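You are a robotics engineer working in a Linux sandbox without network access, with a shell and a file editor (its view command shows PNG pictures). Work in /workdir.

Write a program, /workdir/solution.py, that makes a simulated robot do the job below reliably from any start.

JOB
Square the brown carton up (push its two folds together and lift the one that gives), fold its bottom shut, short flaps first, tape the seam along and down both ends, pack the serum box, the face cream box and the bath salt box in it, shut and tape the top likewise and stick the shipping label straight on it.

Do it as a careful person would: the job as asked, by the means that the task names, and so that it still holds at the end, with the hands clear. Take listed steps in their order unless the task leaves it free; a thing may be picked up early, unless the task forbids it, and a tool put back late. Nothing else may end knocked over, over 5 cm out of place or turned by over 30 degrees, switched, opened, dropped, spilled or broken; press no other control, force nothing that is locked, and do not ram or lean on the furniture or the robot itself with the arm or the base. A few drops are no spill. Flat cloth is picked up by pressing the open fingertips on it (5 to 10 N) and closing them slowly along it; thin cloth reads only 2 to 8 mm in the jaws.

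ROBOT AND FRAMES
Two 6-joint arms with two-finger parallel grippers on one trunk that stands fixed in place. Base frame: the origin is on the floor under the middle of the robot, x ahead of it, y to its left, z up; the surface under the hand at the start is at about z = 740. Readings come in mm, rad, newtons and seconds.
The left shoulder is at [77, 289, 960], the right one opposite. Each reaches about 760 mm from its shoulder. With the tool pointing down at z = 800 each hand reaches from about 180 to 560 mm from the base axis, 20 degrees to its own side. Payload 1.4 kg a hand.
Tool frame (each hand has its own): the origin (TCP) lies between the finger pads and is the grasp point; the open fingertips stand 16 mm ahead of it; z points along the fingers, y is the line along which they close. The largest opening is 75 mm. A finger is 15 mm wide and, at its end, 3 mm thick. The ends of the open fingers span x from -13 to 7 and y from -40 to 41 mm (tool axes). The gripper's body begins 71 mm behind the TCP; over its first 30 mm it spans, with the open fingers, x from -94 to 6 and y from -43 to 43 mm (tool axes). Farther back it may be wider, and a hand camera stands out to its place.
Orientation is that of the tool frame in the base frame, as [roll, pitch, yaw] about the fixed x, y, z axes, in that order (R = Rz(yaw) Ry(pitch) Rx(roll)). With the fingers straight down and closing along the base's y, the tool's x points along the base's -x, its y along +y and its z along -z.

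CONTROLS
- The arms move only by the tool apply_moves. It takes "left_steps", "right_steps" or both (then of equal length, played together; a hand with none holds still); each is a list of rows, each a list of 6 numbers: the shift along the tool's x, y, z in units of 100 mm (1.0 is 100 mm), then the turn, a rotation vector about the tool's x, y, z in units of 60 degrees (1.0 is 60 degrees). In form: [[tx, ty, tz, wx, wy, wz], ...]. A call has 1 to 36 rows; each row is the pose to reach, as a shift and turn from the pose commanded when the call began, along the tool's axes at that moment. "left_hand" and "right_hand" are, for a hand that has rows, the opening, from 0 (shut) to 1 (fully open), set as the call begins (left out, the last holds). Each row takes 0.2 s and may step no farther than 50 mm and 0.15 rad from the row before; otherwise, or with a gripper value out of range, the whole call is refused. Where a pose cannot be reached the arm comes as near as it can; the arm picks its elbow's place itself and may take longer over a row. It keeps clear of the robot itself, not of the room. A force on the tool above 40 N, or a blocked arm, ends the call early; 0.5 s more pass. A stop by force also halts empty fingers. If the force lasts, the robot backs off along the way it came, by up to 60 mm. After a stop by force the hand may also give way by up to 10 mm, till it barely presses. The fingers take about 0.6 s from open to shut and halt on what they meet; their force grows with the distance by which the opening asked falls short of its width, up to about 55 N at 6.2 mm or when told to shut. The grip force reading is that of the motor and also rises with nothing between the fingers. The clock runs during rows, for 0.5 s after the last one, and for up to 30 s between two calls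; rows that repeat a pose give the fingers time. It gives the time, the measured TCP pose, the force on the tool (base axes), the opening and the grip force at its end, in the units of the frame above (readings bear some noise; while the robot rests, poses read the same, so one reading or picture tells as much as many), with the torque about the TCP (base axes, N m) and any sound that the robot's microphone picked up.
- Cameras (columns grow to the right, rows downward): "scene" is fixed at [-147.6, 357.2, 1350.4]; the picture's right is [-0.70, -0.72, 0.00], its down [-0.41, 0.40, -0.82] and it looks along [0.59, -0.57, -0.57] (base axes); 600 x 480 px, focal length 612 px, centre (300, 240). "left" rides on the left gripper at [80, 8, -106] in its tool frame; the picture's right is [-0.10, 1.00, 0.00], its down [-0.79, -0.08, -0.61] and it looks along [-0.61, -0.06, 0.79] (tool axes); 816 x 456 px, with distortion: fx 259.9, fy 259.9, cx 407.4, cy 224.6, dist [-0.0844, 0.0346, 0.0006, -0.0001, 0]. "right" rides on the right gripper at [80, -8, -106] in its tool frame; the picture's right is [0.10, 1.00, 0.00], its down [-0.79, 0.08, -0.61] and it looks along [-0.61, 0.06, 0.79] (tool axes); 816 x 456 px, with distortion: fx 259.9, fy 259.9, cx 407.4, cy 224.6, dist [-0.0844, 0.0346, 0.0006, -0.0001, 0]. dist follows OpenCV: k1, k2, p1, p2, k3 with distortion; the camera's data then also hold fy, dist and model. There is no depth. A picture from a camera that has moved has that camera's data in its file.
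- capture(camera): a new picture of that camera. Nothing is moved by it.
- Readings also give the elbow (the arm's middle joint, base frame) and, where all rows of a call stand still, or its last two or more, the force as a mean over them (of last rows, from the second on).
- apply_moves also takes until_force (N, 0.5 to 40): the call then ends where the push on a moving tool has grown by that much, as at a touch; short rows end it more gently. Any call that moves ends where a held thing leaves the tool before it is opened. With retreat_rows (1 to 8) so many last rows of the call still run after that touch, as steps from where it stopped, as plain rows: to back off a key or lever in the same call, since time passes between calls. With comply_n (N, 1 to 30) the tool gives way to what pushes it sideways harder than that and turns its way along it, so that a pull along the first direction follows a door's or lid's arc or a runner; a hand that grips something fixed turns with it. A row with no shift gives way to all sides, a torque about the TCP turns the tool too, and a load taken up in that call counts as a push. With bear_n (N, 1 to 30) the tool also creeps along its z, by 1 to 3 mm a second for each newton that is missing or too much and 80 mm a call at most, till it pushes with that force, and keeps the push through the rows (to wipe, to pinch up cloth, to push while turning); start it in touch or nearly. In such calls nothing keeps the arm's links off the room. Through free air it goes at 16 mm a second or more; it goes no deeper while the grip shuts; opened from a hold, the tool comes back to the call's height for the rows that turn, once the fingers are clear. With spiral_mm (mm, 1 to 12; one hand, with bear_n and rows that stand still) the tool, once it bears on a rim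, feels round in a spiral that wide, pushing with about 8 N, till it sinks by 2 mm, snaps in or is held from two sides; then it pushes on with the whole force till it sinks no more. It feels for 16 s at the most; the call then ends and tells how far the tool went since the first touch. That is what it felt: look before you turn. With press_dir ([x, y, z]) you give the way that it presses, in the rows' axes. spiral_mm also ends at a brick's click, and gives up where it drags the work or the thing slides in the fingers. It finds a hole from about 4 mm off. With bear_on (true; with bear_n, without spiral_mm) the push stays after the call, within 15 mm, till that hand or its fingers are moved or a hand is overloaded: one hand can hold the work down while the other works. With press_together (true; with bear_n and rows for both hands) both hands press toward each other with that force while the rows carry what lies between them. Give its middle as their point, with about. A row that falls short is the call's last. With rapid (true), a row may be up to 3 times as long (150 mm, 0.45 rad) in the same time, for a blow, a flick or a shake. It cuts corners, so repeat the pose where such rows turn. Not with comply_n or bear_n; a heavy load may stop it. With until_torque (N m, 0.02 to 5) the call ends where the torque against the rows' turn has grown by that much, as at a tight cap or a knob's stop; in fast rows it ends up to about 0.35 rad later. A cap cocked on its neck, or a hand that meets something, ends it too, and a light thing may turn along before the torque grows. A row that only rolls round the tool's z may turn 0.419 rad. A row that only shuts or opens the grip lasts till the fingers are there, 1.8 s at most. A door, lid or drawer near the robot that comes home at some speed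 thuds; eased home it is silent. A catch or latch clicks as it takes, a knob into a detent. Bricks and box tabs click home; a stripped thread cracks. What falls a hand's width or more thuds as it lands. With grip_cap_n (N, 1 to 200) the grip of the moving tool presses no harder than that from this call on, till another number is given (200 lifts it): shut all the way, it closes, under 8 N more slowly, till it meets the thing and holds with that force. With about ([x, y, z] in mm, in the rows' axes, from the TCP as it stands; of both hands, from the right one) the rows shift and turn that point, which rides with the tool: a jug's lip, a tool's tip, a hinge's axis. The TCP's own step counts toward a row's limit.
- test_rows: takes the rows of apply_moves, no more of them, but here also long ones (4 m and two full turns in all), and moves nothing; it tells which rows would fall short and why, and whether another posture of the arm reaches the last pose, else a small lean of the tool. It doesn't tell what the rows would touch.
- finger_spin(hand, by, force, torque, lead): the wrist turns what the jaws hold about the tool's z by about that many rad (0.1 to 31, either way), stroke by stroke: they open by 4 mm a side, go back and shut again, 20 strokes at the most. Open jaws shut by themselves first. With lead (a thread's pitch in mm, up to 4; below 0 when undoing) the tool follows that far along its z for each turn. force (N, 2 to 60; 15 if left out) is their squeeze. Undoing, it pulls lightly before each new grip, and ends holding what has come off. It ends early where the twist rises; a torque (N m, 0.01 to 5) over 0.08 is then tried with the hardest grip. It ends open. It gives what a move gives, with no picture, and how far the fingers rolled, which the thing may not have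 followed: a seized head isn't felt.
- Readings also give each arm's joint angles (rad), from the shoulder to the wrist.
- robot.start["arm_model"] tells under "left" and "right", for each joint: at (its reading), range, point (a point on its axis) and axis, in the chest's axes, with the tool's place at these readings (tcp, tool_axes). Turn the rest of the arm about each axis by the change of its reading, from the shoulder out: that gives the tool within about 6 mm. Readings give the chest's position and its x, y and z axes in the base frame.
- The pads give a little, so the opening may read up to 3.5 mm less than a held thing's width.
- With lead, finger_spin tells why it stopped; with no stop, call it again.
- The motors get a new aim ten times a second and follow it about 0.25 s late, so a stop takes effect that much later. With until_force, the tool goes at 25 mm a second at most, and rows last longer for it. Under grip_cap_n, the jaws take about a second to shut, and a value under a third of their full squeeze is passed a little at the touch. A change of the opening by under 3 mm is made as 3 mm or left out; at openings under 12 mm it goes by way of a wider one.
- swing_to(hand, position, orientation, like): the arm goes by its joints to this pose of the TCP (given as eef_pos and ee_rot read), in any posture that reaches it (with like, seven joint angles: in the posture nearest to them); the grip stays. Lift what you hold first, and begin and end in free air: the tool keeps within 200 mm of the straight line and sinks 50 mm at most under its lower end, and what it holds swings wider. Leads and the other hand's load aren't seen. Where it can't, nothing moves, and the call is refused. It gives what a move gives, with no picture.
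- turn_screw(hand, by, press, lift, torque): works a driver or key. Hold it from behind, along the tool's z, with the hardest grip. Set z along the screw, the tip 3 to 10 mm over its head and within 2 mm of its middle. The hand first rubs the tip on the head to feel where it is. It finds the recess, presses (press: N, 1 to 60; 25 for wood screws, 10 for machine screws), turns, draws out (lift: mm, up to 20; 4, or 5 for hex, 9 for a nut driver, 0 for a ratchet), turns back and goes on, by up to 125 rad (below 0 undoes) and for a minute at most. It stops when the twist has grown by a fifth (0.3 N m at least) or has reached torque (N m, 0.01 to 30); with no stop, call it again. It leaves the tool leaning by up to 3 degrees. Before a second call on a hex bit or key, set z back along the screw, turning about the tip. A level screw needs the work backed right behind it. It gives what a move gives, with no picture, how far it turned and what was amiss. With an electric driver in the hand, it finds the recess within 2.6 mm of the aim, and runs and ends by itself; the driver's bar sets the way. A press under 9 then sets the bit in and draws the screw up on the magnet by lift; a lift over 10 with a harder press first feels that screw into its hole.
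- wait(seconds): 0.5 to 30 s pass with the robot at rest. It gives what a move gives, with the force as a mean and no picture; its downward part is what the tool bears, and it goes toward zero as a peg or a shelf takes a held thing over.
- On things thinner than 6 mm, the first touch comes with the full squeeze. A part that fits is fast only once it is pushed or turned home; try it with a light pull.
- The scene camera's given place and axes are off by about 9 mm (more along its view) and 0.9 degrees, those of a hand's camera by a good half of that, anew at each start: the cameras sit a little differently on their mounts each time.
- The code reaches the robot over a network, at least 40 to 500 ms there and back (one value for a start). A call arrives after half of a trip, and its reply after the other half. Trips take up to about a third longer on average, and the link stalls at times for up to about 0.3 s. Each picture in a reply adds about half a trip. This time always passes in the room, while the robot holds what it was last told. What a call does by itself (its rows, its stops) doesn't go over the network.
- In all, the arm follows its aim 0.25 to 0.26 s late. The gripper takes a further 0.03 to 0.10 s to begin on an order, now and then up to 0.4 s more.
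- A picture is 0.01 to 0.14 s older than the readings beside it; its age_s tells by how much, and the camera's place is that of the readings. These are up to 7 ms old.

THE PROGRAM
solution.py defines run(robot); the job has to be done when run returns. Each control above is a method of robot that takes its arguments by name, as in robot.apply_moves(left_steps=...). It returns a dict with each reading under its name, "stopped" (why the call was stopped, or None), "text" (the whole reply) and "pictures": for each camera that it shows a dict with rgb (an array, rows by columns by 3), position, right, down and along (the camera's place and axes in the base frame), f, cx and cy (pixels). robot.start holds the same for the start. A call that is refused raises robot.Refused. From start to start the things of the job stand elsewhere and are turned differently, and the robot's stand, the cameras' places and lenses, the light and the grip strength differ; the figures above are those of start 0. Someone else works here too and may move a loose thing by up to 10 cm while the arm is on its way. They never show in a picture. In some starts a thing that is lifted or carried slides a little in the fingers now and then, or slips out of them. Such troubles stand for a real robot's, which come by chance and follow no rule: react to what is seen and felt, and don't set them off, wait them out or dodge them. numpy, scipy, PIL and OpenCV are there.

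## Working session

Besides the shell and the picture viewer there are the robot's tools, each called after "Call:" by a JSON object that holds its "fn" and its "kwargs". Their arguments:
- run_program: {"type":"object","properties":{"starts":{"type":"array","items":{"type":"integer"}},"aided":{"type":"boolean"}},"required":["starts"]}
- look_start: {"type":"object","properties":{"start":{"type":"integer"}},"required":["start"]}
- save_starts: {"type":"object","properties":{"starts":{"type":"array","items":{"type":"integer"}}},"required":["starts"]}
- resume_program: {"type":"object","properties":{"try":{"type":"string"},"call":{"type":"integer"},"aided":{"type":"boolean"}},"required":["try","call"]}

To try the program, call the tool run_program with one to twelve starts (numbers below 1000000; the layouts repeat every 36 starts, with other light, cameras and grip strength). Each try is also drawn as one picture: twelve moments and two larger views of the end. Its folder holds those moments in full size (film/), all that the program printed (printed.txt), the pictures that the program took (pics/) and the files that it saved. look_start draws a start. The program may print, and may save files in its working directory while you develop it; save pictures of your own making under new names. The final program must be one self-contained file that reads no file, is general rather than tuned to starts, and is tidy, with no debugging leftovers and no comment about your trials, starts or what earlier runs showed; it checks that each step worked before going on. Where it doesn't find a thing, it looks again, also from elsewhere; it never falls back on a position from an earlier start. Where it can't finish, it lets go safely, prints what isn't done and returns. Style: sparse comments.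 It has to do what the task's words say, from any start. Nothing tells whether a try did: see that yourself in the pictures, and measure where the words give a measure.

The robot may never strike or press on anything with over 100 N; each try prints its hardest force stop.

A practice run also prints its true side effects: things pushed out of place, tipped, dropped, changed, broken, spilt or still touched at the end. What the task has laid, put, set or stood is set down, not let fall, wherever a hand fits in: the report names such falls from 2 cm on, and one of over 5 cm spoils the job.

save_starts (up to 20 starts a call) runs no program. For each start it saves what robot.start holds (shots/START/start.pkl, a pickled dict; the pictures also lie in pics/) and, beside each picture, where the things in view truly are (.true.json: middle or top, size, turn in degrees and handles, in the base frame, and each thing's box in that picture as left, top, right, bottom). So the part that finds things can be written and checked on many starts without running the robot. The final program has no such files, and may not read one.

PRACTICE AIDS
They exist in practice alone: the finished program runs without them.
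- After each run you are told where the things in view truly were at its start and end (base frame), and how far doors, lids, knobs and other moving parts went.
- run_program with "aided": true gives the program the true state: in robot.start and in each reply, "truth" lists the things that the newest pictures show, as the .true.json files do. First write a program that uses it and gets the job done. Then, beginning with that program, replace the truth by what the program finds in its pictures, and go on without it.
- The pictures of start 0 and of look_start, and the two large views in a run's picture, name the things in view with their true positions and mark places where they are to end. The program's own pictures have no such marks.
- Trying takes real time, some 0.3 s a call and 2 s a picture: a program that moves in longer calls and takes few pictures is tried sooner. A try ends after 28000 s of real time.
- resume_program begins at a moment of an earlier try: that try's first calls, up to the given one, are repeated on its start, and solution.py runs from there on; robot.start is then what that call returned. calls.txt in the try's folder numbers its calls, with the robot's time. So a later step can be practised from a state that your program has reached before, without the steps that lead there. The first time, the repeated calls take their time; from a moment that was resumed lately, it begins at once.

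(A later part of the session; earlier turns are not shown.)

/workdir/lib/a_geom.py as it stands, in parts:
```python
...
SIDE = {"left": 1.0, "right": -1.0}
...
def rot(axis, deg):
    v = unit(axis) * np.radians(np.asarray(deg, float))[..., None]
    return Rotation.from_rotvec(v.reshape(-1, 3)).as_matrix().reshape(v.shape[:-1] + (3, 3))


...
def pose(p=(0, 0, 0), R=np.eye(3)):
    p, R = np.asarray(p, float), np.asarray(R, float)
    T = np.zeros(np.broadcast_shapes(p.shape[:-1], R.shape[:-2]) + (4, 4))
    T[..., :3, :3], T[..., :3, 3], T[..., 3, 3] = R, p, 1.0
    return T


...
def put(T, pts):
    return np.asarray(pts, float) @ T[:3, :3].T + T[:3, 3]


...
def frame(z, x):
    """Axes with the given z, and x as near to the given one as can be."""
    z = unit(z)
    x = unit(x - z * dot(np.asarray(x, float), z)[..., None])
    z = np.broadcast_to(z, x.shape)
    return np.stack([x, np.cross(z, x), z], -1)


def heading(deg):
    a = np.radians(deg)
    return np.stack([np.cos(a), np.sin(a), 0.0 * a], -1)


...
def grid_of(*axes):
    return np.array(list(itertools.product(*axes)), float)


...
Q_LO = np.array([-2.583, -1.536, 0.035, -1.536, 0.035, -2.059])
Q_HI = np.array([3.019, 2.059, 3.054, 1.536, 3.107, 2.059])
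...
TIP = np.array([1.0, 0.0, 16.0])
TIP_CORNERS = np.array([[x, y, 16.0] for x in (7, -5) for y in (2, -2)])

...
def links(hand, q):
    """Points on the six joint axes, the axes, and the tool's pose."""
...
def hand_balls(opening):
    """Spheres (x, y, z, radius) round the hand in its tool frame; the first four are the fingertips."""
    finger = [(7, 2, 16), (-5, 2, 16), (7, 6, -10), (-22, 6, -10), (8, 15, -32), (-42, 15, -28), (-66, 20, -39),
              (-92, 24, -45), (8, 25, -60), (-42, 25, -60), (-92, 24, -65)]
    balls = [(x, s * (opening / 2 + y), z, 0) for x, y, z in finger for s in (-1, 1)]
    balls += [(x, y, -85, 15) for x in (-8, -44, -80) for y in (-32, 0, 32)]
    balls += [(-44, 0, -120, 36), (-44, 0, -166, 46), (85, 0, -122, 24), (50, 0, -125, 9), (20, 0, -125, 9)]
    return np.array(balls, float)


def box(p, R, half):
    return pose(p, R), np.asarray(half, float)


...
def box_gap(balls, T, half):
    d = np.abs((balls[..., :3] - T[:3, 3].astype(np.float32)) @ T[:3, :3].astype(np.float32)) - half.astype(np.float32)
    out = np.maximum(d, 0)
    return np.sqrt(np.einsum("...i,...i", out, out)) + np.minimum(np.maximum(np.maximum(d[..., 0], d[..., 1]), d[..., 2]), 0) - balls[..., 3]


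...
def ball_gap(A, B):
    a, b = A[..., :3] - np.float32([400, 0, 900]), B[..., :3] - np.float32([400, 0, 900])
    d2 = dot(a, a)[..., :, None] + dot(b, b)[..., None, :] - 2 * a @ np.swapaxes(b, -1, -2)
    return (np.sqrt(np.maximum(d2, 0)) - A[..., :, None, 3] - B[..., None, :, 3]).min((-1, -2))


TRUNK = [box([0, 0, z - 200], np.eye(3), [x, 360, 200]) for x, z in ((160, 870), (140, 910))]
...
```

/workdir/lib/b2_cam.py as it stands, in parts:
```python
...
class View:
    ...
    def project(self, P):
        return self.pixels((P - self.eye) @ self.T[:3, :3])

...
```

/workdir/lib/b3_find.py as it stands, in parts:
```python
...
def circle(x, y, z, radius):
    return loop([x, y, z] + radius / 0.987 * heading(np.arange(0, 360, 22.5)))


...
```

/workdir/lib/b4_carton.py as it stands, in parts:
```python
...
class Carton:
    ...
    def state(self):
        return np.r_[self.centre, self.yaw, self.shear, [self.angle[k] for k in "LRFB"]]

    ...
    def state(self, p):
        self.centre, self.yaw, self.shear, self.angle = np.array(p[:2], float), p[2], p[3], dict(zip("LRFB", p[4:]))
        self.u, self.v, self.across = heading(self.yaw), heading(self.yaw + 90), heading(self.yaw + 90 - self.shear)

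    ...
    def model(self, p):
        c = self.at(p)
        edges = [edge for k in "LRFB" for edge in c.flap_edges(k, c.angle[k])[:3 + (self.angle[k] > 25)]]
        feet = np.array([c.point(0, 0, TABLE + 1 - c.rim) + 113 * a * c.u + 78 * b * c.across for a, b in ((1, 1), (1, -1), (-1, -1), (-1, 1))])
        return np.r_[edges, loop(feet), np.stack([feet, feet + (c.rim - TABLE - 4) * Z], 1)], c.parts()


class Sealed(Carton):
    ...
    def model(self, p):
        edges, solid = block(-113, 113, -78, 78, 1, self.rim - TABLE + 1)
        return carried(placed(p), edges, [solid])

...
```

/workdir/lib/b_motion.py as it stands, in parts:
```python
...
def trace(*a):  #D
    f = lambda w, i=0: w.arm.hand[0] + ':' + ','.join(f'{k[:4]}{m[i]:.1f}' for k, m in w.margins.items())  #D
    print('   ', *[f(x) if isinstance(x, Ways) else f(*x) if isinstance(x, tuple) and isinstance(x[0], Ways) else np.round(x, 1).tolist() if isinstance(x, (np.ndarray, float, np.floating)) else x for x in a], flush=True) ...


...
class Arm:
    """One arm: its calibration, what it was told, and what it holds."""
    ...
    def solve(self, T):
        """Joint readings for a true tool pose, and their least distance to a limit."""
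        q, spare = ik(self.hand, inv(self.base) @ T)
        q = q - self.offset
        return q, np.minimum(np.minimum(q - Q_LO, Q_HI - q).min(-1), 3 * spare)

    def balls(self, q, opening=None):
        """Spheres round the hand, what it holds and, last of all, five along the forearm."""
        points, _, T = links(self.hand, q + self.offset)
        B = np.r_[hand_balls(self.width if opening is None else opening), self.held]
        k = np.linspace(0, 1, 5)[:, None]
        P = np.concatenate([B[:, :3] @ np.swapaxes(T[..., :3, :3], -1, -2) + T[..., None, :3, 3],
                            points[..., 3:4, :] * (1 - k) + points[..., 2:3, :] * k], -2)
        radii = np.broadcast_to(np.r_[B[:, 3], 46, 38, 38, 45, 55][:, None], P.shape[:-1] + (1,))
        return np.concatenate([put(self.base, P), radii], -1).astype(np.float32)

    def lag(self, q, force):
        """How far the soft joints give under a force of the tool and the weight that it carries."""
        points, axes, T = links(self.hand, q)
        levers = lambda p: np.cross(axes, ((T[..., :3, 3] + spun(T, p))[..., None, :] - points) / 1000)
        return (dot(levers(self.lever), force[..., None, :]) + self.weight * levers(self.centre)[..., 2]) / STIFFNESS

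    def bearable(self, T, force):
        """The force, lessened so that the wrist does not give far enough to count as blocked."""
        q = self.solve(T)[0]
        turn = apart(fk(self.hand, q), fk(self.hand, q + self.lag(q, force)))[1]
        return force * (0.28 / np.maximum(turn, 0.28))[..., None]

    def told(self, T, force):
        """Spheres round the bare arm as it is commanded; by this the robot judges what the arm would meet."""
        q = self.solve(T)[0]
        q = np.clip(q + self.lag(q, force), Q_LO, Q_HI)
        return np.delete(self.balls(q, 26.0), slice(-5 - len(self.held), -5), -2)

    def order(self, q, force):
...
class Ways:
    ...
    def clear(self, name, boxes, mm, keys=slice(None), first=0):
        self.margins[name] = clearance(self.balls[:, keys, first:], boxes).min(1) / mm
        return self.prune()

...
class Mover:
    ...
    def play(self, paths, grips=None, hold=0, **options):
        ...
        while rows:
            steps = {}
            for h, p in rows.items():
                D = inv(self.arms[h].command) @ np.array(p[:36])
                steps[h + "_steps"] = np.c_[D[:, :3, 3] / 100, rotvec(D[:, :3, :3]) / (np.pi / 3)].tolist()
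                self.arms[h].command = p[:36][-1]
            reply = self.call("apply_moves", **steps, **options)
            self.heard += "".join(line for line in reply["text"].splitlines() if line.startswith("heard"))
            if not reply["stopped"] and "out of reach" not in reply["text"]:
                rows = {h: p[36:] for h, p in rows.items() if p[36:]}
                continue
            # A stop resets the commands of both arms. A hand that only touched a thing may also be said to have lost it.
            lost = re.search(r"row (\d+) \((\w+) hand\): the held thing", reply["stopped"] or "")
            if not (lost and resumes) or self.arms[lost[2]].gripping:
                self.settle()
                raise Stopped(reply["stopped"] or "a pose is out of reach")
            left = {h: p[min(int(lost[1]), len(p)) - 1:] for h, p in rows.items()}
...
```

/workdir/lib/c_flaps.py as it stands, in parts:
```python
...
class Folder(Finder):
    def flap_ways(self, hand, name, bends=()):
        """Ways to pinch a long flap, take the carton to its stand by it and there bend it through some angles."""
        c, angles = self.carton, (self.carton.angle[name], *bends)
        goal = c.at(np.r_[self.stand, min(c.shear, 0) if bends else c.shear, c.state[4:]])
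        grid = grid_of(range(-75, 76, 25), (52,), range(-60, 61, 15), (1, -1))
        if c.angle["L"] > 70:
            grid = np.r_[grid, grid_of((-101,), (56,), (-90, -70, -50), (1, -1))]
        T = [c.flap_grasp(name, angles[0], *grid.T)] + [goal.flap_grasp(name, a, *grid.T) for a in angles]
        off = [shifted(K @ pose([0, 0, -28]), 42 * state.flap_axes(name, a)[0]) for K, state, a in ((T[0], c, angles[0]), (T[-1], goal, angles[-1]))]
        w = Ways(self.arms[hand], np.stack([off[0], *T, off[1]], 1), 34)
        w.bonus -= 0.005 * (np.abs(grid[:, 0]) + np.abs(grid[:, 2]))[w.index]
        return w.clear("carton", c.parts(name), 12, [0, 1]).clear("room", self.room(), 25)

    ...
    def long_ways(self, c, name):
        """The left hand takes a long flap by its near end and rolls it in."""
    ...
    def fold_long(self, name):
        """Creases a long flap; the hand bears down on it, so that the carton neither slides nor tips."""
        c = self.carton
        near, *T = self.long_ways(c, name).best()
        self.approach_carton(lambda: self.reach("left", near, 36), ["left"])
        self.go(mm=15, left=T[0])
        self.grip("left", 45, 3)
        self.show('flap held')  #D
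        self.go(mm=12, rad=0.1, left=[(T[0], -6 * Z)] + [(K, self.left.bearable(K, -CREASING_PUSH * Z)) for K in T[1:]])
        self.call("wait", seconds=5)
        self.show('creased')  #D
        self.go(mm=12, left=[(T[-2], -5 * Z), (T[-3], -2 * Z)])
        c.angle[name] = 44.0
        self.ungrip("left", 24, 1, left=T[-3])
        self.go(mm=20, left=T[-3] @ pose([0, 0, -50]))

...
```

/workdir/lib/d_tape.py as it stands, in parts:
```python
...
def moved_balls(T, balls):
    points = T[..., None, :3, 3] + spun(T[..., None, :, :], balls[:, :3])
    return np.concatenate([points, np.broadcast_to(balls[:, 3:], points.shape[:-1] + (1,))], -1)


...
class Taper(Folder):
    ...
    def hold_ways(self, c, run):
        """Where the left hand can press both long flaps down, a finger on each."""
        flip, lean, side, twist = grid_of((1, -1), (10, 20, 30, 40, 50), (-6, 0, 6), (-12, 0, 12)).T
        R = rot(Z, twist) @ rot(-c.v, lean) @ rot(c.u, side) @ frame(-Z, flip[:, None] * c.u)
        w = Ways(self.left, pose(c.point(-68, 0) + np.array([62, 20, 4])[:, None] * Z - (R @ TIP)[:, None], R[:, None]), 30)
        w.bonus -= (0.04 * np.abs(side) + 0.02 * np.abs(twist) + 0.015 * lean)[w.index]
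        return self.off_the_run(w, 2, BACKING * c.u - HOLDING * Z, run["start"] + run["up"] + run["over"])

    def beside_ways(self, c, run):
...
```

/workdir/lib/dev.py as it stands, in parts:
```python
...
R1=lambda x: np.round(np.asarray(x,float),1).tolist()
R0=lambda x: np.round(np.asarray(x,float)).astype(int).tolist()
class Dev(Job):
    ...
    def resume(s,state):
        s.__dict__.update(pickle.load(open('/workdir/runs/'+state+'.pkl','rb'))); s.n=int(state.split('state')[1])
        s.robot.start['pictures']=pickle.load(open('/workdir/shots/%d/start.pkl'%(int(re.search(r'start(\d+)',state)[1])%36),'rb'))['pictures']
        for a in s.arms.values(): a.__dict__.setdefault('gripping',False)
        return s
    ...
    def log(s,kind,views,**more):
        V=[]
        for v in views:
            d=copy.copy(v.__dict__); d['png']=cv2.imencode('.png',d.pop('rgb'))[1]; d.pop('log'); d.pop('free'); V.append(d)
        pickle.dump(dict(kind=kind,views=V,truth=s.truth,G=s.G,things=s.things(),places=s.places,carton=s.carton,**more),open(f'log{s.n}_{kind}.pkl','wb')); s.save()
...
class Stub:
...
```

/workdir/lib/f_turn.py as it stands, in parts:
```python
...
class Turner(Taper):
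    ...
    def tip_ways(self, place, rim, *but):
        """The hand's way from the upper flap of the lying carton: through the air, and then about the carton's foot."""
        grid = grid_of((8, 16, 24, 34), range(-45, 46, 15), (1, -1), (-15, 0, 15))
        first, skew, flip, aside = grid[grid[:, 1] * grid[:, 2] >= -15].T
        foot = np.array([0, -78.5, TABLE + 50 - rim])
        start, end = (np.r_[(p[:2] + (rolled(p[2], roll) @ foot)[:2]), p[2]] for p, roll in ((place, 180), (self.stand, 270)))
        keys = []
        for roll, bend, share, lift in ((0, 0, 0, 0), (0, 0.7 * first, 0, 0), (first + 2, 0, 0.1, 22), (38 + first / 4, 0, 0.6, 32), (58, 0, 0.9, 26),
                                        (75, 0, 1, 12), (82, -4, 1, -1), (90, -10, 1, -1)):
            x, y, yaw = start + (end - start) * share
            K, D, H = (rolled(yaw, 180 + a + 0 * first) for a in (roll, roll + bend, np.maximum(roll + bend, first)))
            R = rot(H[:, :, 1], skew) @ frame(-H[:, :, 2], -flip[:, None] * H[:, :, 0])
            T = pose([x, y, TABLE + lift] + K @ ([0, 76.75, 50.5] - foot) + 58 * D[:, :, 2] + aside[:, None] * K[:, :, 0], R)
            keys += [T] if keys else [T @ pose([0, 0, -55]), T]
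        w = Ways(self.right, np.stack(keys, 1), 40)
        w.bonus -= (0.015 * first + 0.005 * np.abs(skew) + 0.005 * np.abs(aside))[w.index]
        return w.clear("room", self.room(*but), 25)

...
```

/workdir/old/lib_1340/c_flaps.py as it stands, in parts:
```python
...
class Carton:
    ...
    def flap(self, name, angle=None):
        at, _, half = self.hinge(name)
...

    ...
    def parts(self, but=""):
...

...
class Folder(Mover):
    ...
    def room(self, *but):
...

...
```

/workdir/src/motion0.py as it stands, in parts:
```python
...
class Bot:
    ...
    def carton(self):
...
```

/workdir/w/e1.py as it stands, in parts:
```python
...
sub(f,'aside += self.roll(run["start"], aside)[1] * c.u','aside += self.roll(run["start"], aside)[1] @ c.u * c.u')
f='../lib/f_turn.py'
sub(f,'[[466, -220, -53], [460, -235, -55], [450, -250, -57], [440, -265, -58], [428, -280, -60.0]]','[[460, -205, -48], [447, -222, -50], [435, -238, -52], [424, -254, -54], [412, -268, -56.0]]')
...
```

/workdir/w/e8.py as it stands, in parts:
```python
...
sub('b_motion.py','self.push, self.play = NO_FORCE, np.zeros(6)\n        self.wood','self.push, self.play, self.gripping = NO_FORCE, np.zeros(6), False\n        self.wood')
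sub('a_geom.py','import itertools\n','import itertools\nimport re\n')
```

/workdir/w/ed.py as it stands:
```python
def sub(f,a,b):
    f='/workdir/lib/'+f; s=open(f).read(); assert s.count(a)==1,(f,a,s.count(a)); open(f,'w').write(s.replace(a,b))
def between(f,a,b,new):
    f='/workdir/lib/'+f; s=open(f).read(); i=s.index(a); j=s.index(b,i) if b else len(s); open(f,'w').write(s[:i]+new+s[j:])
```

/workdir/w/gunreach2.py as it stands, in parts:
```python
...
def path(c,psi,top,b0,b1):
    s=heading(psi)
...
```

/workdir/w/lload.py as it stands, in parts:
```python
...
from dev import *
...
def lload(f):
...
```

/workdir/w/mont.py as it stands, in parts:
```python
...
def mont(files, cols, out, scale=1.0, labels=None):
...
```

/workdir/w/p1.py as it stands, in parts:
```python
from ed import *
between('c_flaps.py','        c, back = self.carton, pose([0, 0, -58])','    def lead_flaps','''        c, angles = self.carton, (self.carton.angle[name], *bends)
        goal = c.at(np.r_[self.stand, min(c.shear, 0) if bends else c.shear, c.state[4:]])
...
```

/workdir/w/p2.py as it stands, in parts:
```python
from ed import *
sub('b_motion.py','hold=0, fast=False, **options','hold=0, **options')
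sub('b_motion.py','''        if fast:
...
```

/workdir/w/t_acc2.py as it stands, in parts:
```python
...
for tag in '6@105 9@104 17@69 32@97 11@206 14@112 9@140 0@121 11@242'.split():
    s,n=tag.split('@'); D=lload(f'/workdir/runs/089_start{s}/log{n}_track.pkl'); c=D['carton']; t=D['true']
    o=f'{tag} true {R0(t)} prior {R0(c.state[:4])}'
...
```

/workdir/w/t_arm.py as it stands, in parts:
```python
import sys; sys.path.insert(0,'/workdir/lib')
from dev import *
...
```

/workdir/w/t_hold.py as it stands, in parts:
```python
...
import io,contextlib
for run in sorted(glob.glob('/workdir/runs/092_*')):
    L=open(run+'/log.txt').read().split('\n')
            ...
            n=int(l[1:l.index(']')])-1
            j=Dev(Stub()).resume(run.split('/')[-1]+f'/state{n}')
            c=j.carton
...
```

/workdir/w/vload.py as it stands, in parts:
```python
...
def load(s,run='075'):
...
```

View /workdir/runs/092_start30/film.png

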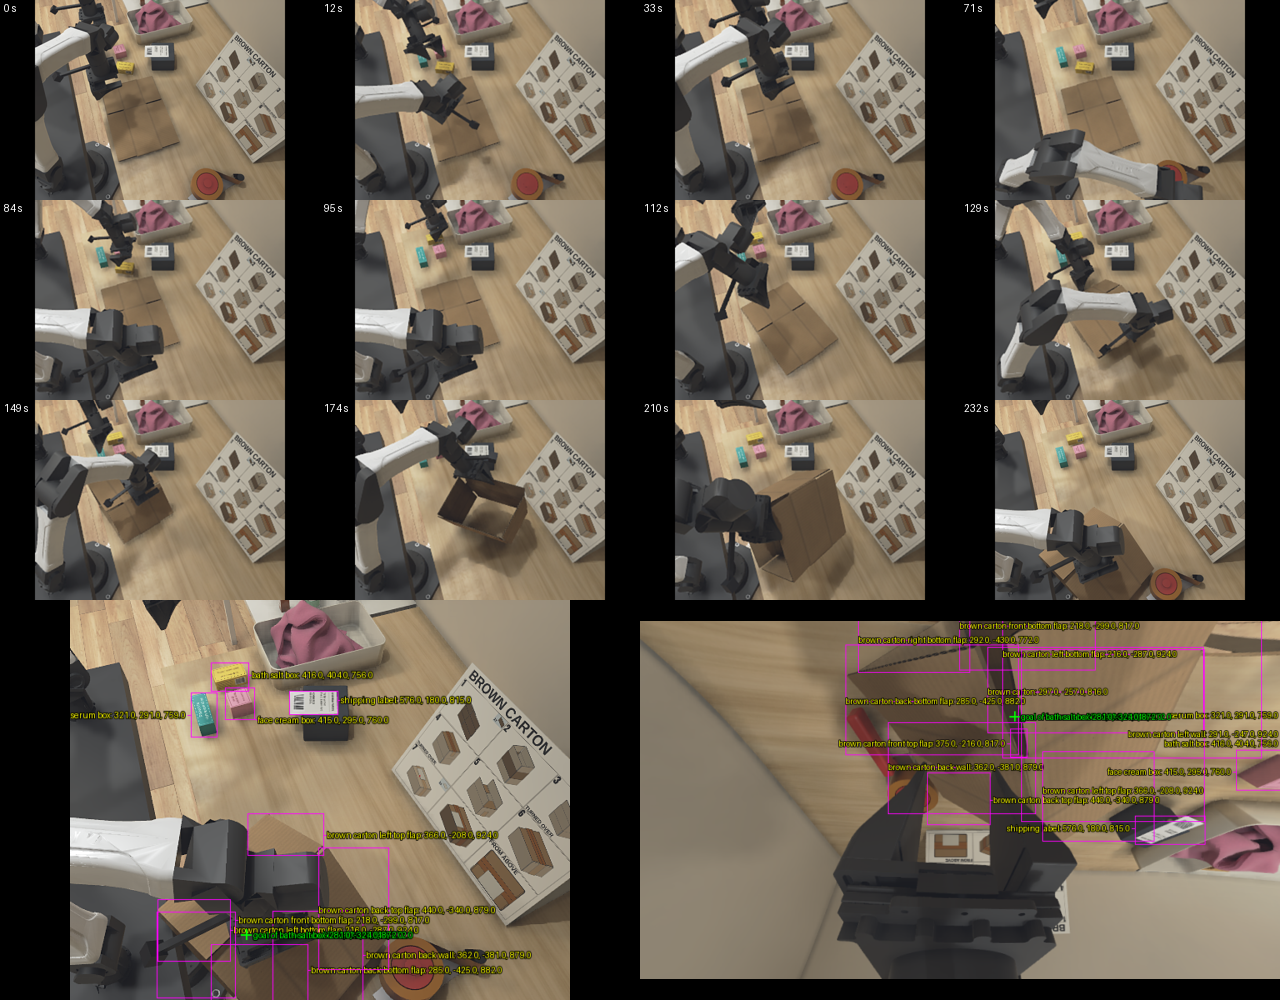

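```bash
cd /workdir/w; cat > t_v.py <<'E'
from lload import *
D=lload('/workdir/runs/092_start30/log80_confirm.pkl'); v=D['views'][0]; c=D['carton']
im=v.rgb.copy()
for a,b in c.model(c.state)[0]:
    p=v.project(np.linspace(a,b,30))
    for q in p: cv2.circle(im,(int(q[0]),int(q[1])),1,(0,255,0),-1)
fs=sorted(glob.glob('/workdir/runs/092_start30/film/*'))
mont([im[...,::-1],fs[9],fs[8],fs[10]],2,'a.png',1.0)
j=Dev(Stub()).resume('092_start30/state78'); w=j.tip_ways(j.carton.state[:3],j.carton.rim)
grid = grid_of((8, 16, 24, 34), range(-45, 46, 15), (1, -1), (-15, 0, 15)); print(grid[grid[:, 1] * grid[:, 2] >= -15][w.index[:5]])
print(R0(w.T[0,:,:3,3])); print(np.round(j.right.solve(w.T[0])[0],2)); print(np.round(w.T[0,1,:3,:3],2))
E
python t_v.py; grep -h -A1 "gripped | l p=.*o=[23]\.[0-9]$" ../runs/092_*/log.txt | grep -E "stands|gripped" | sed 's/| l .*| r/r/'
```

```text
[[ 34. -30.  -1.   0.]
 [ 34. -15.  -1.   0.]
 [ 34. -30.  -1.  15.]
 [ 34. -15.  -1. -15.]
 [ 34. -30.  -1. -15.]]
[[248, -68, 922], [294, -83, 895], [298, -82, 919], [415, -73, 1026], [413, -194, 1050], [428, -241, 1048], [478, -211, 1020], [499, -192, 993], [520, -173, 974]]
[[ 1.4  0.4  1.9  1.   2.6 -0.1]
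 [ 1.2  0.4  2.1  0.7  2.6 -0.4]
 [ 1.2  0.4  2.   0.7  2.6 -0.4]
 [ 0.9  0.3  1.7  0.7  2.5 -1. ]
 [ 0.7 -0.2  2.1  0.6  2.2 -1.5]
 [ 0.4 -0.2  2.   0.7  2.  -1.8]
 [ 0.5  0.2  1.7  0.9  2.  -1.9]
 [ 0.5  0.3  1.6  0.9  2.  -1.9]
 [ 0.5  0.5  1.4  1.   2.  -1.8]]
[[-0.1 -0.5  0.8]
 [-0.9 -0.2 -0.3]
 [ 0.3 -0.8 -0.5]]
[98] t=204.9 gripped r p=[338,-203,920] e=[4,1,8]/5 W=[-4,0,-2] o=3.1
[99] t=211.9 stands r p=[508,-155,996] e=[-1,7,22]/3 W=[6,-3,-8] o=3.6
[296] t=627.7 gripped r p=[375,-272,936] e=[8,1,17]/4 W=[0,0,-4] o=3.1
[297] t=633.1 stands r p=[527,-186,904] e=[-3,-2,4]/1 W=[0,1,-4] o=2.9
[198] t=465.2 gripped r p=[400,-249,936] e=[9,1,18]/4 W=[0,0,-4] o=3.0
[199] t=470.9 stands r p=[519,-176,901] e=[0,-3,2]/1 W=[0,1,-3] o=2.8
[63] t=160.8 gripped r p=[356,-260,934] e=[6,3,15]/3 W=[1,0,-4] o=3.4
[64] t=167.4 stands r p=[515,-160,976] e=[5,3,2]/2 W=[-1,0,-3] o=3.1
[236] t=575.5 gripped r p=[386,-272,938] e=[10,2,20]/4 W=[0,0,-4] o=2.9
[237] t=581.1 stands r p=[529,-187,904] e=[-1,-2,4]/1 W=[0,1,-4] o=2.9
[82] t=165.5 gripped r p=[306,-79,929] e=[6,3,11]/5 W=[-3,-2,-2] o=3.3
[83] t=173.5 stands r p=[518,-168,1024] e=[-1,5,50]/5 W=[12,-6,-13] o=4.8
[127] t=241.0 gripped r p=[426,-128,912] e=[2,-1,6]/2 W=[-1,0,-2] o=3.0
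[128] t=247.4 stands r p=[510,-158,1005] e=[1,5,32]/3 W=[7,-3,-10] o=3.6
[261] t=520.8 gripped r p=[378,-277,934] e=[9,1,15]/4 W=[-2,-1,-3] o=3.0
[262] t=526.4 stands r p=[531,-188,904] e=[1,-3,4]/2 W=[0,2,-4] o=2.6
[95] t=205.1 gripped r p=[337,-367,933] e=[6,-2,14]/4 W=[3,0,-5] o=3.1
[96] t=211.8 stands r p=[517,-247,978] e=[5,2,4]/2 W=[-1,0,-4] o=2.9
[72] t=170.3 gripped r p=[306,-101,933] e=[6,4,14]/5 W=[-2,-1,-4] o=2.9
[73] t=178.3 stands r p=[508,-157,1022] e=[-2,5,48]/4 W=[11,-5,-13] o=4.6
[205] t=516.3 gripped r p=[384,-263,935] e=[9,1,16]/4 W=[-1,-1,-3] o=2.9
[206] t=522.0 stands r p=[530,-188,901] e=[1,-3,1]/1 W=[0,1,-4] o=2.9
[84] t=176.3 gripped r p=[400,-144,913] e=[3,2,7]/3 W=[-1,0,-2] o=2.7
[85] t=183.1 stands r p=[511,-154,1007] e=[2,8,33]/4 W=[7,-4,-11] o=3.5
[101] t=215.3 gripped r p=[376,-120,921] e=[3,-2,9]/4 W=[-2,0,-3] o=3.1
[102] t=222.2 stands r p=[509,-156,999] e=[-1,6,25]/3 W=[6,-4,-9] o=3.5
[235] t=539.5 gripped r p=[346,-293,936] e=[6,2,18]/4 W=[3,1,-5] o=3.0
[236] t=545.3 stands r p=[529,-187,899] e=[-1,-2,-1]/1 W=[0,1,-3] o=2.9
```

View /workdir/w/a.png

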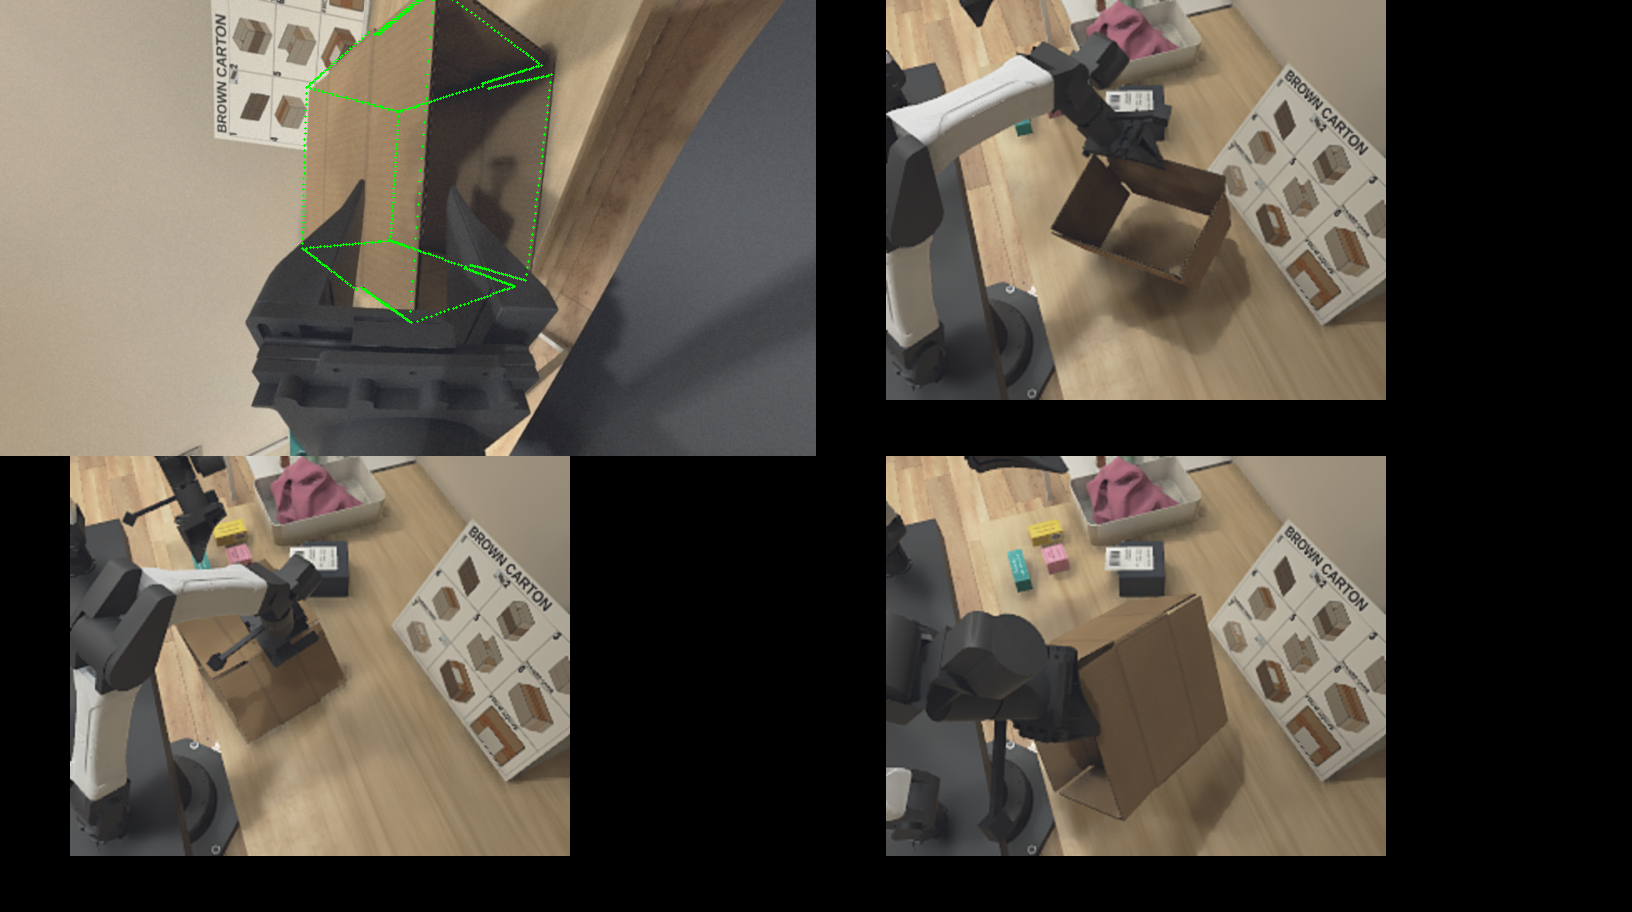

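```bash
cd /workdir/w; cat > t_tip.py <<'E'
import sys,re,glob; sys.path.insert(0,'/workdir/lib')
from dev import *
import io,contextlib
grid = grid_of((8, 16, 24, 34), range(-45, 46, 15), (1, -1), (-15, 0, 15)); grid=grid[grid[:, 1] * grid[:, 2] >= -15]
for run in sorted(glob.glob('/workdir/runs/09[12]_*')):
    L=open(run+'/log.txt').read().split('\n')
    for i,l in enumerate(L):
        if ' stands |' in l:
            n=int(l[1:l.index(']')])-3
            try: j=Dev(Stub()).resume(run.split('/')[-1]+f'/state{n}')
            except Exception as e: continue
            c=j.carton; w=j.tip_ways(c.state[:3],c.rim)
            t=[m for m in L[i:i+8] if ' track ' in m][0]; p=np.array(eval(t[t.index('['  ,5):t.index(']',t.index('[',5))+1]),float)
            d=p[:2]-j.stand[:2]
            print(run[-11:],round(c.rim),'from',R0(c.state[:3]),'B',round(c.angle['B']),'g',R0(grid[w.index[0]]),l.split('| r')[1].split()[2:5],'off uv',R0([d@heading(j.stand[2])[:2],d@heading(j.stand[2]+90)[:2]]),'yaw',R0(p[2]-j.stand[2]),'sh',p[3],'B',p[7])
E
python t_tip.py
```

```text
/091_start0 917 from [440, -231, -94] B -6 g [24, -30, -1, -15] ['W=[5,-3,-7]', 'o=3.4'] off uv [16, 1] yaw 8 sh 2.0 B 3.0
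091_start11 917 from [476, -320, -85] B -7 g [34, -45, -1, -15] ['W=[3,-5,-9]', 'o=4.5'] off uv [36, 8] yaw 11 sh 11.0 B -1.0
091_start17 843 from [456, -217, -65] B -4 g [34, 0, 1, 15] ['W=[0,2,-5]', 'o=2.9'] off uv [1, -3] yaw 0 sh -3.0 B 1.0
091_start23 917 from [446, -295, -82] B -1 g [34, -45, -1, -15] ['W=[6,-6,-11]', 'o=4.9'] off uv [40, 21] yaw 7 sh 15.0 B 3.0
091_start23 843 from [473, -269, -66] B 0 g [24, 0, 1, 15] ['W=[0,1,-3]', 'o=2.7'] off uv [-3, -4] yaw 0 sh -3.0 B 0.0
/091_start3 917 from [462, -290, -71] B 2 g [34, -45, -1, -15] ['W=[7,-5,-11]', 'o=4.0'] off uv [28, 14] yaw 9 sh 10.0 B -2.0
091_start30 917 from [400, -59, -73] B -3 g [34, -30, -1, 0] ['W=[-1,-2,-4]', 'o=3.0'] off uv [-14, 3] yaw 1 sh 0.0 B -2.0
091_start32 917 from [534, -126, -77] B -4 g [16, -30, -1, -15] ['W=[7,-3,-9]', 'o=3.6'] off uv [9, 10] yaw 12 sh 3.0 B -1.0
/091_start4 917 from [433, -341, -83] B 0 g [34, 0, 1, 15] ['W=[0,0,-4]', 'o=2.9'] off uv [-1, 14] yaw 1 sh 3.0 B 1.0
/091_start5 917 from [406, -117, -74] B -8 g [34, -30, -1, -15] ['W=[7,-5,-11]', 'o=4.6'] off uv [-7, 39] yaw 10 sh 9.0 B -5.0
/091_start7 917 from [527, -239, -76] B 1 g [24, -45, -1, -15] ['W=[6,-4,-10]', 'o=4.3'] off uv [28, 1] yaw 9 sh 13.0 B 0.0
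/091_start9 917 from [481, -107, -74] B -3 g [24, -30, -1, -15] ['W=[6,-4,-10]', 'o=3.5'] off uv [2, 22] yaw 10 sh 4.0 B -3.0
/092_start0 917 from [439, -221, -92] B -7 g [24, -30, -1, -15] ['W=[6,-3,-8]', 'o=3.6'] off uv [11, -1] yaw 9 sh 3.0 B 0.0
/092_start0 843 from [453, -215, -64] B -7 g [34, 0, 1, 15] ['W=[0,1,-4]', 'o=2.9'] off uv [-2, -9] yaw -1 sh -4.0 B -2.0
092_start11 917 from [451, -309, -95] B -1 g [34, -45, -1, -15] ['W=[5,-5,-10]', 'o=4.0'] off uv [39, 5] yaw 10 sh 10.0 B -1.0
092_start17 917 from [447, -224, -60] B -2 g [34, 0, 1, -15] ['W=[-1,0,-3]', 'o=3.1'] off uv [-2, 5] yaw 0 sh 1.0 B -3.0
092_start23 917 from [443, -297, -80] B 2 g [34, -45, -1, 0] ['W=[5,-6,-11]', 'o=5.3'] off uv [53, 27] yaw 8 sh 15.0 B 3.0
/092_start3 917 from [457, -284, -72] B -5 g [34, -45, -1, -15] ['W=[6,-5,-10]', 'o=4.7'] off uv [34, 17] yaw 17 sh 11.0 B 3.0
092_start30 917 from [400, -56, -76] B 0 g [34, -30, -1, 0] ['W=[12,-6,-13]', 'o=4.8'] off uv [-75, 60] yaw -15 sh 1.0 B -12.0
092_start32 917 from [532, -122, -79] B -4 g [16, -30, -1, -15] ['W=[7,-3,-10]', 'o=3.6'] off uv [8, 0] yaw 9 sh 3.0 B 0.0
092_start32 843 from [458, -223, -66] B -6 g [34, 0, 1, 15] ['W=[0,2,-4]', 'o=2.6'] off uv [0, -7] yaw 0 sh -2.0 B -2.0
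/092_start4 917 from [432, -336, -82] B -5 g [34, 0, 1, 15] ['W=[-1,0,-4]', 'o=2.9'] off uv [-1, 14] yaw 1 sh 1.0 B -1.0
/092_start5 917 from [403, -91, -74] B -3 g [34, -30, -1, -15] ['W=[11,-5,-13]', 'o=4.6'] off uv [1, 67] yaw 5 sh 7.0 B 0.0
/092_start5 843 from [463, -207, -66] B -5 g [34, 0, 1, 15] ['W=[0,1,-4]', 'o=2.9'] off uv [0, 0] yaw 0 sh 1.0 B 1.0
/092_start8 917 from [505, -135, -76] B -6 g [16, -30, -1, -15] ['W=[7,-4,-11]', 'o=3.5'] off uv [19, 3] yaw 8 sh 4.0 B -2.0
/092_start9 917 from [480, -106, -75] B -4 g [24, -30, -1, -15] ['W=[6,-4,-9]', 'o=3.5'] off uv [8, -2] yaw 7 sh 2.0 B 3.0
/092_start9 843 from [428, -238, -65] B -4 g [34, 0, 1, 15] ['W=[0,1,-3]', 'o=2.9'] off uv [1, -2] yaw 0 sh -3.0 B 2.0
```

```bash
cd /workdir/w; python - <<'E'
from ed import *
sub('a_geom.py','''def box(p, R, half):''','''def box(p, R, half):''')
sub('b_motion.py','''    def balls(self, q, opening=None):
        """Spheres round the hand, what it holds and, last of all, five along the forearm."""
        points, _, T = links(self.hand, q + self.offset)
        B = np.r_[hand_balls(self.width if opening is None else opening), self.held]
        k = np.linspace(0, 1, 5)[:, None]
        P = np.concatenate([B[:, :3] @ np.swapaxes(T[..., :3, :3], -1, -2) + T[..., None, :3, 3],
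                            points[..., 3:4, :] * (1 - k) + points[..., 2:3, :] * k], -2)
        radii = np.broadcast_to(np.r_[B[:, 3], 46, 38, 38, 45, 55][:, None], P.shape[:-1] + (1,))
        return np.concatenate([put(self.base, P), radii], -1).astype(np.float32)
''','''    def balls(self, q, opening=None):
        carried = np.r_[hand_balls(self.width if opening is None else opening), self.held]
        return arm_balls(self.hand, q + self.offset, carried, self.base)
''')
sub('b_motion.py','''        q = np.clip(q + self.lag(q, force), Q_LO, Q_HI)
        return np.delete(self.balls(q, 26.0), slice(-5 - len(self.held), -5), -2)
''','''        return arm_balls(self.hand, np.clip(q + self.lag(q, force), Q_LO, Q_HI), hand_balls(26.0))
''')
sub('a_geom.py','''def box(p, R, half):''','''def arm_balls(hand, q, carried, base=np.eye(4)):
    """The spheres that the tool carries, two round the wrist's motor and, last of all, five along the forearm."""
    points, axes, T = links(hand, q)
    k = np.linspace(0, 1, 5)[:, None]
    P = np.concatenate([carried[:, :3] @ np.swapaxes(T[..., :3, :3], -1, -2) + T[..., None, :3, 3],
                        points[..., 4:5, :] + SIDE[hand] * axes[..., 4:5, :] * [[72], [45]],
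                        points[..., 3:4, :] * (1 - k) + points[..., 2:3, :] * k], -2)
    radii = np.broadcast_to(np.r_[carried[:, 3], 36, 36, 46, 38, 38, 45, 55][:, None], P.shape[:-1] + (1,))
    return np.concatenate([put(base, P), radii], -1).astype(np.float32)


def box(p, R, half):''')
E
grep -n "balls\[" ../lib/*.py | cut -c1-170; cat > t_body.py <<'E'
import sys,re,glob; sys.path.insert(0,'/workdir/lib')
from dev import *
import io,contextlib
for run in sorted(glob.glob('/workdir/runs/092_*')):
    L=open(run+'/log.txt').read().split('\n')
    for i,l in enumerate(L):
        if 'flap held' in l:
            n=int(l[1:l.index(']')])-2
            j=Dev(Stub()).resume(run.split('/')[-1]+f'/state{n}'); c=j.carton; a=j.left
            if c.rim>900: continue
            name='B' if eval(l.split('p=')[1].split()[0])[1]>-150 else 'F'
            old=Arm.told
            def told(s,T,f):
                q=s.solve(T)[0]; return s.balls(np.clip(q+s.lag(q,f),Q_LO,Q_HI),26.)
            Arm.told=told; w=j.long_ways(c,name); Arm.told=old
            T=w.T[0,2:]; f=a.bearable(T,-8*Z); B=a.told(T,f); q=a.solve(T)[0]; qc=q+a.lag(q,f)
            g=np.array([box_gap(B[...,:-3,:],*b) for b in TRUNK]); k=np.unravel_index(g.argmin(),g.shape)
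            own=ball_gap(B[:,22:36],B[:,-4:]) 
            print(run[-7:],n,name,'BAD' if 'out of reach' in L[i+1] else 'ok ',w.index[0],'trunk',R0(g.min()),k,R0(B[k[1],k[2]]),'true',R0(w.margins['trunk'][0]*10),'own',R0(own.min()),np.round(qc[-1],2))
E
python t_body.py
```

```text
../lib/a_geom.py:201:    d = np.abs((balls[..., :3] - T[:3, 3].astype(np.float32)) @ T[:3, :3].astype(np.float32)) - half.astype(np.float32)
../lib/a_geom.py:203:    return np.sqrt(np.einsum("...i,...i", out, out)) + np.minimum(np.maximum(np.maximum(d[..., 0], d[..., 1]), d[..., 2]), 0) - balls[..., 3]
../lib/b5_look.py:74:        w.margins["other"] = (ball_gap(w.prune(1500).balls[:, 0], other) - 30) / 45
../lib/b_motion.py:102:        self.margins = {"reach": room[keep].min(1) / 0.25, "trunk": (clearance(self.balls[..., :-3, :], TRUNK).min(1) - 2) / 15}
../lib/b_motion.py:106:        self.margins[name] = clearance(self.balls[:, keys, first:], boxes).min(1) / mm
../lib/b_motion.py:112:        gaps = [box_gap(self.balls[:, k, 4:4 + len(far)], *b) / far for k, b in zip(keys, touched)]
../lib/b_motion.py:130:        self.T, self.balls, self.index, self.bonus = self.T[keep], self.balls[keep], self.index[keep], self.bonus[keep]
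../lib/b_motion.py:153:    A, B = (w.balls[i][:, [min(k, w.T.shape[1] - 1) for k in keys], ::2] for w, i in ((a, ia), (b, ib)))
../lib/d_tape.py:27:    points = T[..., None, :3, 3] + spun(T[..., None, :, :], balls[:, :3])
../lib/d_tape.py:28:    return np.concatenate([points, np.broadcast_to(balls[:, 3:], points.shape[:-1] + (1,))], -1)
../lib/d_tape.py:53:        best = np.argmax(np.minimum(margin, 1.1) - 0.002 * np.maximum((balls[..., 1] + balls[..., 3]).max(1), -640) + 0.05 * np.minimum(margin, 2))
../lib/d_tape.py:119:        balls = w.balls[:, key].copy()
../lib/d_tape.py:120:        balls[:, -3:, 3] += [20, 40, 40]
_start0 417 B ok  0 trunk 19 (np.int64(0), np.int64(3), np.int64(38)) [225, 32, 837, 46] true 10 own 34 [ 1.   1.1  2.  -1.3  1.9 -1.4]
_start0 430 F ok  1 trunk 50 (np.int64(1), np.int64(0), np.int64(38)) [232, 31, 936, 46] true 9 own 34 [ 0.8  1.1  2.1 -1.3  1.5  1.5]
start11 297 B BAD 0 trunk 2 (np.int64(0), np.int64(3), np.int64(38)) [208, 23, 839, 46] true 9 own 33 [ 1.1  1.1  2.1 -1.3  1.9 -1.5]
start11 311 B BAD 0 trunk 1 (np.int64(0), np.int64(3), np.int64(38)) [207, 24, 839, 46] true 9 own 33 [ 1.1  1.1  2.1 -1.3  1.9 -1.5]
start11 325 F ok  3 trunk 38 (np.int64(0), np.int64(1), np.int64(33)) [222, -72, 790, 24] true 19 own 34 [ 0.9  1.1  2.1 -1.3  1.5  1.4]
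start17 391 B ok  0 trunk 16 (np.int64(0), np.int64(3), np.int64(38)) [222, 23, 835, 46] true 9 own 35 [ 1.   1.1  2.  -1.3  1.8 -1.4]
start17 404 F ok  1 trunk 48 (np.int64(1), np.int64(0), np.int64(38)) [231, 21, 935, 46] true 8 own 35 [ 0.8  1.1  2.  -1.3  1.5  1.5]
start32 494 B ok  0 trunk 29 (np.int64(0), np.int64(3), np.int64(38)) [235, 13, 832, 46] true 12 own 38 [ 1.   1.1  1.9 -1.2  1.9 -1.4]
start32 506 F ok  1 trunk 57 (np.int64(0), np.int64(0), np.int64(38)) [243, 6, 930, 46] true 9 own 37 [ 0.8  1.1  2.  -1.2  1.6  1.5]
_start5 333 B BAD 2 trunk -3 (np.int64(0), np.int64(3), np.int64(38)) [203, 8, 843, 46] true 6 own 32 [ 1.1  1.1  2.  -1.4  2.  -1.4]
_start5 358 B BAD 0 trunk -1 (np.int64(0), np.int64(3), np.int64(38)) [205, 23, 842, 46] true 7 own 30 [ 1.1  1.1  2.1 -1.4  1.9 -1.4]
_start5 383 B BAD 2 trunk -2 (np.int64(0), np.int64(3), np.int64(38)) [204, 13, 844, 46] true 7 own 32 [ 1.1  1.1  2.  -1.4  1.9 -1.4]
_start5 397 F ok  5 trunk 41 (np.int64(0), np.int64(0), np.int64(33)) [225, -74, 814, 24] true 19 own 32 [ 0.8  1.1  2.1 -1.4  1.3  1.4]Traceback (most recent call last):
  File "/workdir/w/t_body.py", line 9, in <module>
    j=Dev(Stub()).resume(run.split('/')[-1]+f'/state{n}'); c=j.carton; a=j.left
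  File "/workdir/lib/dev.py", line 22, in resume
    s.__dict__.update(pickle.load(open('/workdir/runs/'+state+'.pkl','rb'))); s.n=int(state.split('state')[1])
                                  ~~~~^^^^^^^^^^^^^^^^^^^^^^^^^^^^^^^^^^^^
FileNotFoundError: [Errno 2] No such file or directory: '/workdir/runs/092_start9/state356.pkl'
```

```bash
cd /workdir/w; python - <<'E'
from ed import *
sub('f_turn.py','grid[grid[:, 1] * grid[:, 2] >= -15].T','grid[grid[:, 1] * grid[:, 2] <= 15].T')
sub('c_flaps.py','''        return w.clear("carton", c.parts(name), 12, [0, 1]).clear("room", self.room(), 25)''','''        return w.clear("carton", c.parts(name), 12, [0, 1]).clear("flap", [c.flap(name)], 12, [1], PALM).clear("room", self.room(), 25)''')
sub('a_geom.py','''TIP_CORNERS =''','''PALM = 22
TIP_CORNERS =''')
sub('a_geom.py','''the first four are the fingertips."""''','''the first four are the fingertips, and PALM is the first behind the fingers."""''')
sub('d_tape.py','(10, 20, 30, 40, 50), (-6, 0, 6)','(10, 20, 30, 36, 42), (-6, 0, 6)')
sub('d_tape.py','''+ 0.015 * lean)[w.index]
''','''+ 0.015 * lean)[w.index]
        w.margins["reach"] += 0.4
''')
sub('b_motion.py','force * (0.28 / np.maximum(turn, 0.28))','force * (0.27 / np.maximum(turn, 0.27))')
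E
cat > t_tip2.py <<'E'
import sys,re,glob; sys.path.insert(0,'/workdir/lib')
from dev import *
grid = grid_of((8, 16, 24, 34), range(-45, 46, 15), (1, -1), (-15, 0, 15)); grid=grid[grid[:, 1] * grid[:, 2] <= 15]
for run in sorted(glob.glob('/workdir/runs/092_*')):
    L=open(run+'/log.txt').read().split('\n')
    for i,l in enumerate(L):
        if ' stands |' in l or '[223] t=539.8' in l:
            n=int(l[1:l.index(']')])-3*('stands' in l)
            try: j=Dev(Stub()).resume(run.split('/')[-1]+f'/state{n}')
            except Exception as e: continue
            c=j.carton
            if not isinstance(c,Lying): c=pickle.load(open(run+f'/log{n}_track.pkl','rb'))['found']
            w=j.tip_ways(c.state[:3],c.rim)
            T=w.T[0,3]; 
            trace(run[-11:],round(c.rim),'from',R0(c.state[:3]),'g',R0(grid[w.index[0]]),w)
for g in ((34,-30,-1),(34,-30,1),(34,-45,1),(34,15,1),(34,30,-1)):
    R=rot(Y,g[1])@frame(-Z,-g[2]*X); B=moved_balls(pose([0,76.75,58],R),hand_balls(3))
    print(g,R0(box_gap(B[PALM:],*box([0,76.75,37.5],np.eye(3),[110,2,37.5])).min()),[R0(box_gap(B,*box([s*111.7,0,34],np.eye(3),[2,73,37.5])).min()) for s in (-1,1)])
E
python t_tip2.py
```

```text
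    /092_start0 917 from [439, -221, -92] g [34, -15, -1, 0] r:reac0.6,trun0.6,room5.1
    /092_start0 843 from [453, -215, -64] g [34, 0, 1, 15] r:reac1.2,trun2.0,room4.2
    092_start11 917 from [451, -309, -95] g [34, -15, -1, -15] r:reac0.5,trun1.2,room5.1
    092_start17 917 from [447, -224, -60] g [34, 0, 1, -15] r:reac0.3,trun1.0,room5.1
    092_start23 917 from [443, -297, -80] g [34, 0, 1, 0] r:reac0.2,trun-1.0,room5.1
    /092_start3 917 from [457, -284, -72] g [34, 0, 1, -15] r:reac0.3,trun0.5,room5.1
    /092_start3 843 from [460, -210, -65] g [34, 0, 1, 15] r:reac1.2,trun1.9,room5.1
    092_start30 917 from [400, -56, -76] g [34, -15, -1, -15] r:reac0.6,trun0.6,room5.1
    092_start32 917 from [532, -122, -79] g [16, -15, -1, -15] r:reac0.7,trun2.4,room4.7
    092_start32 843 from [458, -223, -66] g [34, 0, 1, 15] r:reac1.1,trun1.9,room5.1
    /092_start4 917 from [432, -336, -82] g [34, 0, 1, 15] r:reac0.7,trun0.3,room5.1
    /092_start5 917 from [403, -91, -74] g [34, -15, -1, -15] r:reac0.5,trun0.7,room5.1
    /092_start5 843 from [463, -207, -66] g [34, 0, 1, 15] r:reac1.2,trun1.7,room3.9
    /092_start8 917 from [505, -135, -76] g [24, -15, -1, -15] r:reac0.8,trun2.5,room4.9
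    /092_start9 917 from [480, -106, -75] g [24, -15, -1, -15] r:reac0.6,trun1.6,room4.9
    /092_start9 843 from [428, -238, -65] g [34, 0, 1, 15] r:reac1.1,trun0.4,room5.1
(34, -30, -1) 2 [-2, 96]
(34, -30, 1) 28 [30, 89]
(34, -45, 1) 14 [11, 95]
(34, 15, 1) 29 [99, 11]
(34, 30, -1) 28 [89, 30]
```

```bash
cd /workdir/w; cat > t_meet.py <<'E'
from lload import *
j=Dev(Stub()).resume('092_start9/state464')
A=[a.told(a.at,NO_FORCE) for a in (j.left,j.right)]; B=[a.balls(a.q) for a in (j.left,j.right)]
print('at 464 nominal',ball_gap(*A),'true',ball_gap(*B),'without motor',ball_gap(*[np.delete(b,[36,37],0) for b in B]))
for a in (j.left,j.right): print(R0(a.at[:3,3]),np.round(a.q,2),R1(a.base[:3,3]),R1(np.degrees(a.offset)))
print(R0(A[0][34:])); print(R0(A[1][34:]))
out=[]
for n in (427,444,461):
    D=lload(f'/workdir/runs/092_start9/log{n}_spot.pkl'); v=D['views'][0]; im=v.rgb.copy()
    for p,col in ((D['p'],(255,0,0)),(D['true'],(0,255,0))):
        for a,b in SHAPES['label'].model(p)[0]:
            for q in v.project(np.linspace(a,b,20)): cv2.circle(im,(int(q[0]),int(q[1])),1,col,-1)
    out.append(im[...,::-1])
out.append(lload('/workdir/runs/092_start9/log464_spot.pkl')['views'][0].rgb[...,::-1])
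mont(out,2,'a.png')
E
python t_meet.py; grep -h "spot label 50" ../runs/09[12]*/log.txt ../runs/089*/log.txt
```

```text
at 464 nominal 74.44556 true 93.289505 without motor 97.21155
[572, 147, 1016] [ 0.6  0.8  0.7  1.1  2.2 -0.5] [8.1, 7.5, -0.6] [-1.4, 0.3, 0.7, 3.1, -1.3, -2.4]
[458, -23, 885] [ 0.9  0.7  1.7  0.5  2.3 -1.7] [-5.2, -1.9, 6.7] [1.3, 0.4, 0.8, -2.2, -0.0, 0.7]
[[460, 130, 1098, 9], [477, 106, 1104, 9], [537, 11, 1183, 36], [518, 23, 1169, 36], [451, 63, 1208, 46], [400, 94, 1190, 38], [348, 125, 1172, 38], [296, 157, 1155, 45], [244, 188, 1137, 55]]
[[413, -30, 1006, 9], [397, -14, 987, 9], [378, 80, 1001, 36], [362, 61, 991, 36], [319, 9, 1046, 46], [283, -33, 1076, 38], [248, -75, 1107, 38], [212, -118, 1137, 45], [177, -160, 1168, 55]]
[474] spot label 50 [514, 84, -11] err [-56, 39, -2] [0.62, 17.0, 0.3]
[369] spot label 50 [566, -34, 32] err [-41, -6, 18] [0.48, 15.0, 0.03]
[492] spot label 50 [576, 104, 43] err [-57, 45, 19] [0.48, 13.0, 0.08]
[551] spot label 50 [596, 184, -7] err [-55, 35, -6] [0.46, 18.0, 0.45]
[441] spot label 50 [527, 205, 37] err [-51, -11, 20] [0.42, 17.0, 0.26]
[427] spot label 50 [551, 113, 38] err [-56, -27, 3] [0.48, 16.0, 0.24]
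[444] spot label 50 [571, 113, 67] err [-36, -27, 32] [0.47, 16.0, 0.23]
[461] spot label 50 [560, 126, 12] err [-47, -14, -23] [0.47, 18.0, 0.41]
[439] spot label 50 [476, 35, 1] err [-53, 52, 0] [0.71, 14.0, 0.26]
```

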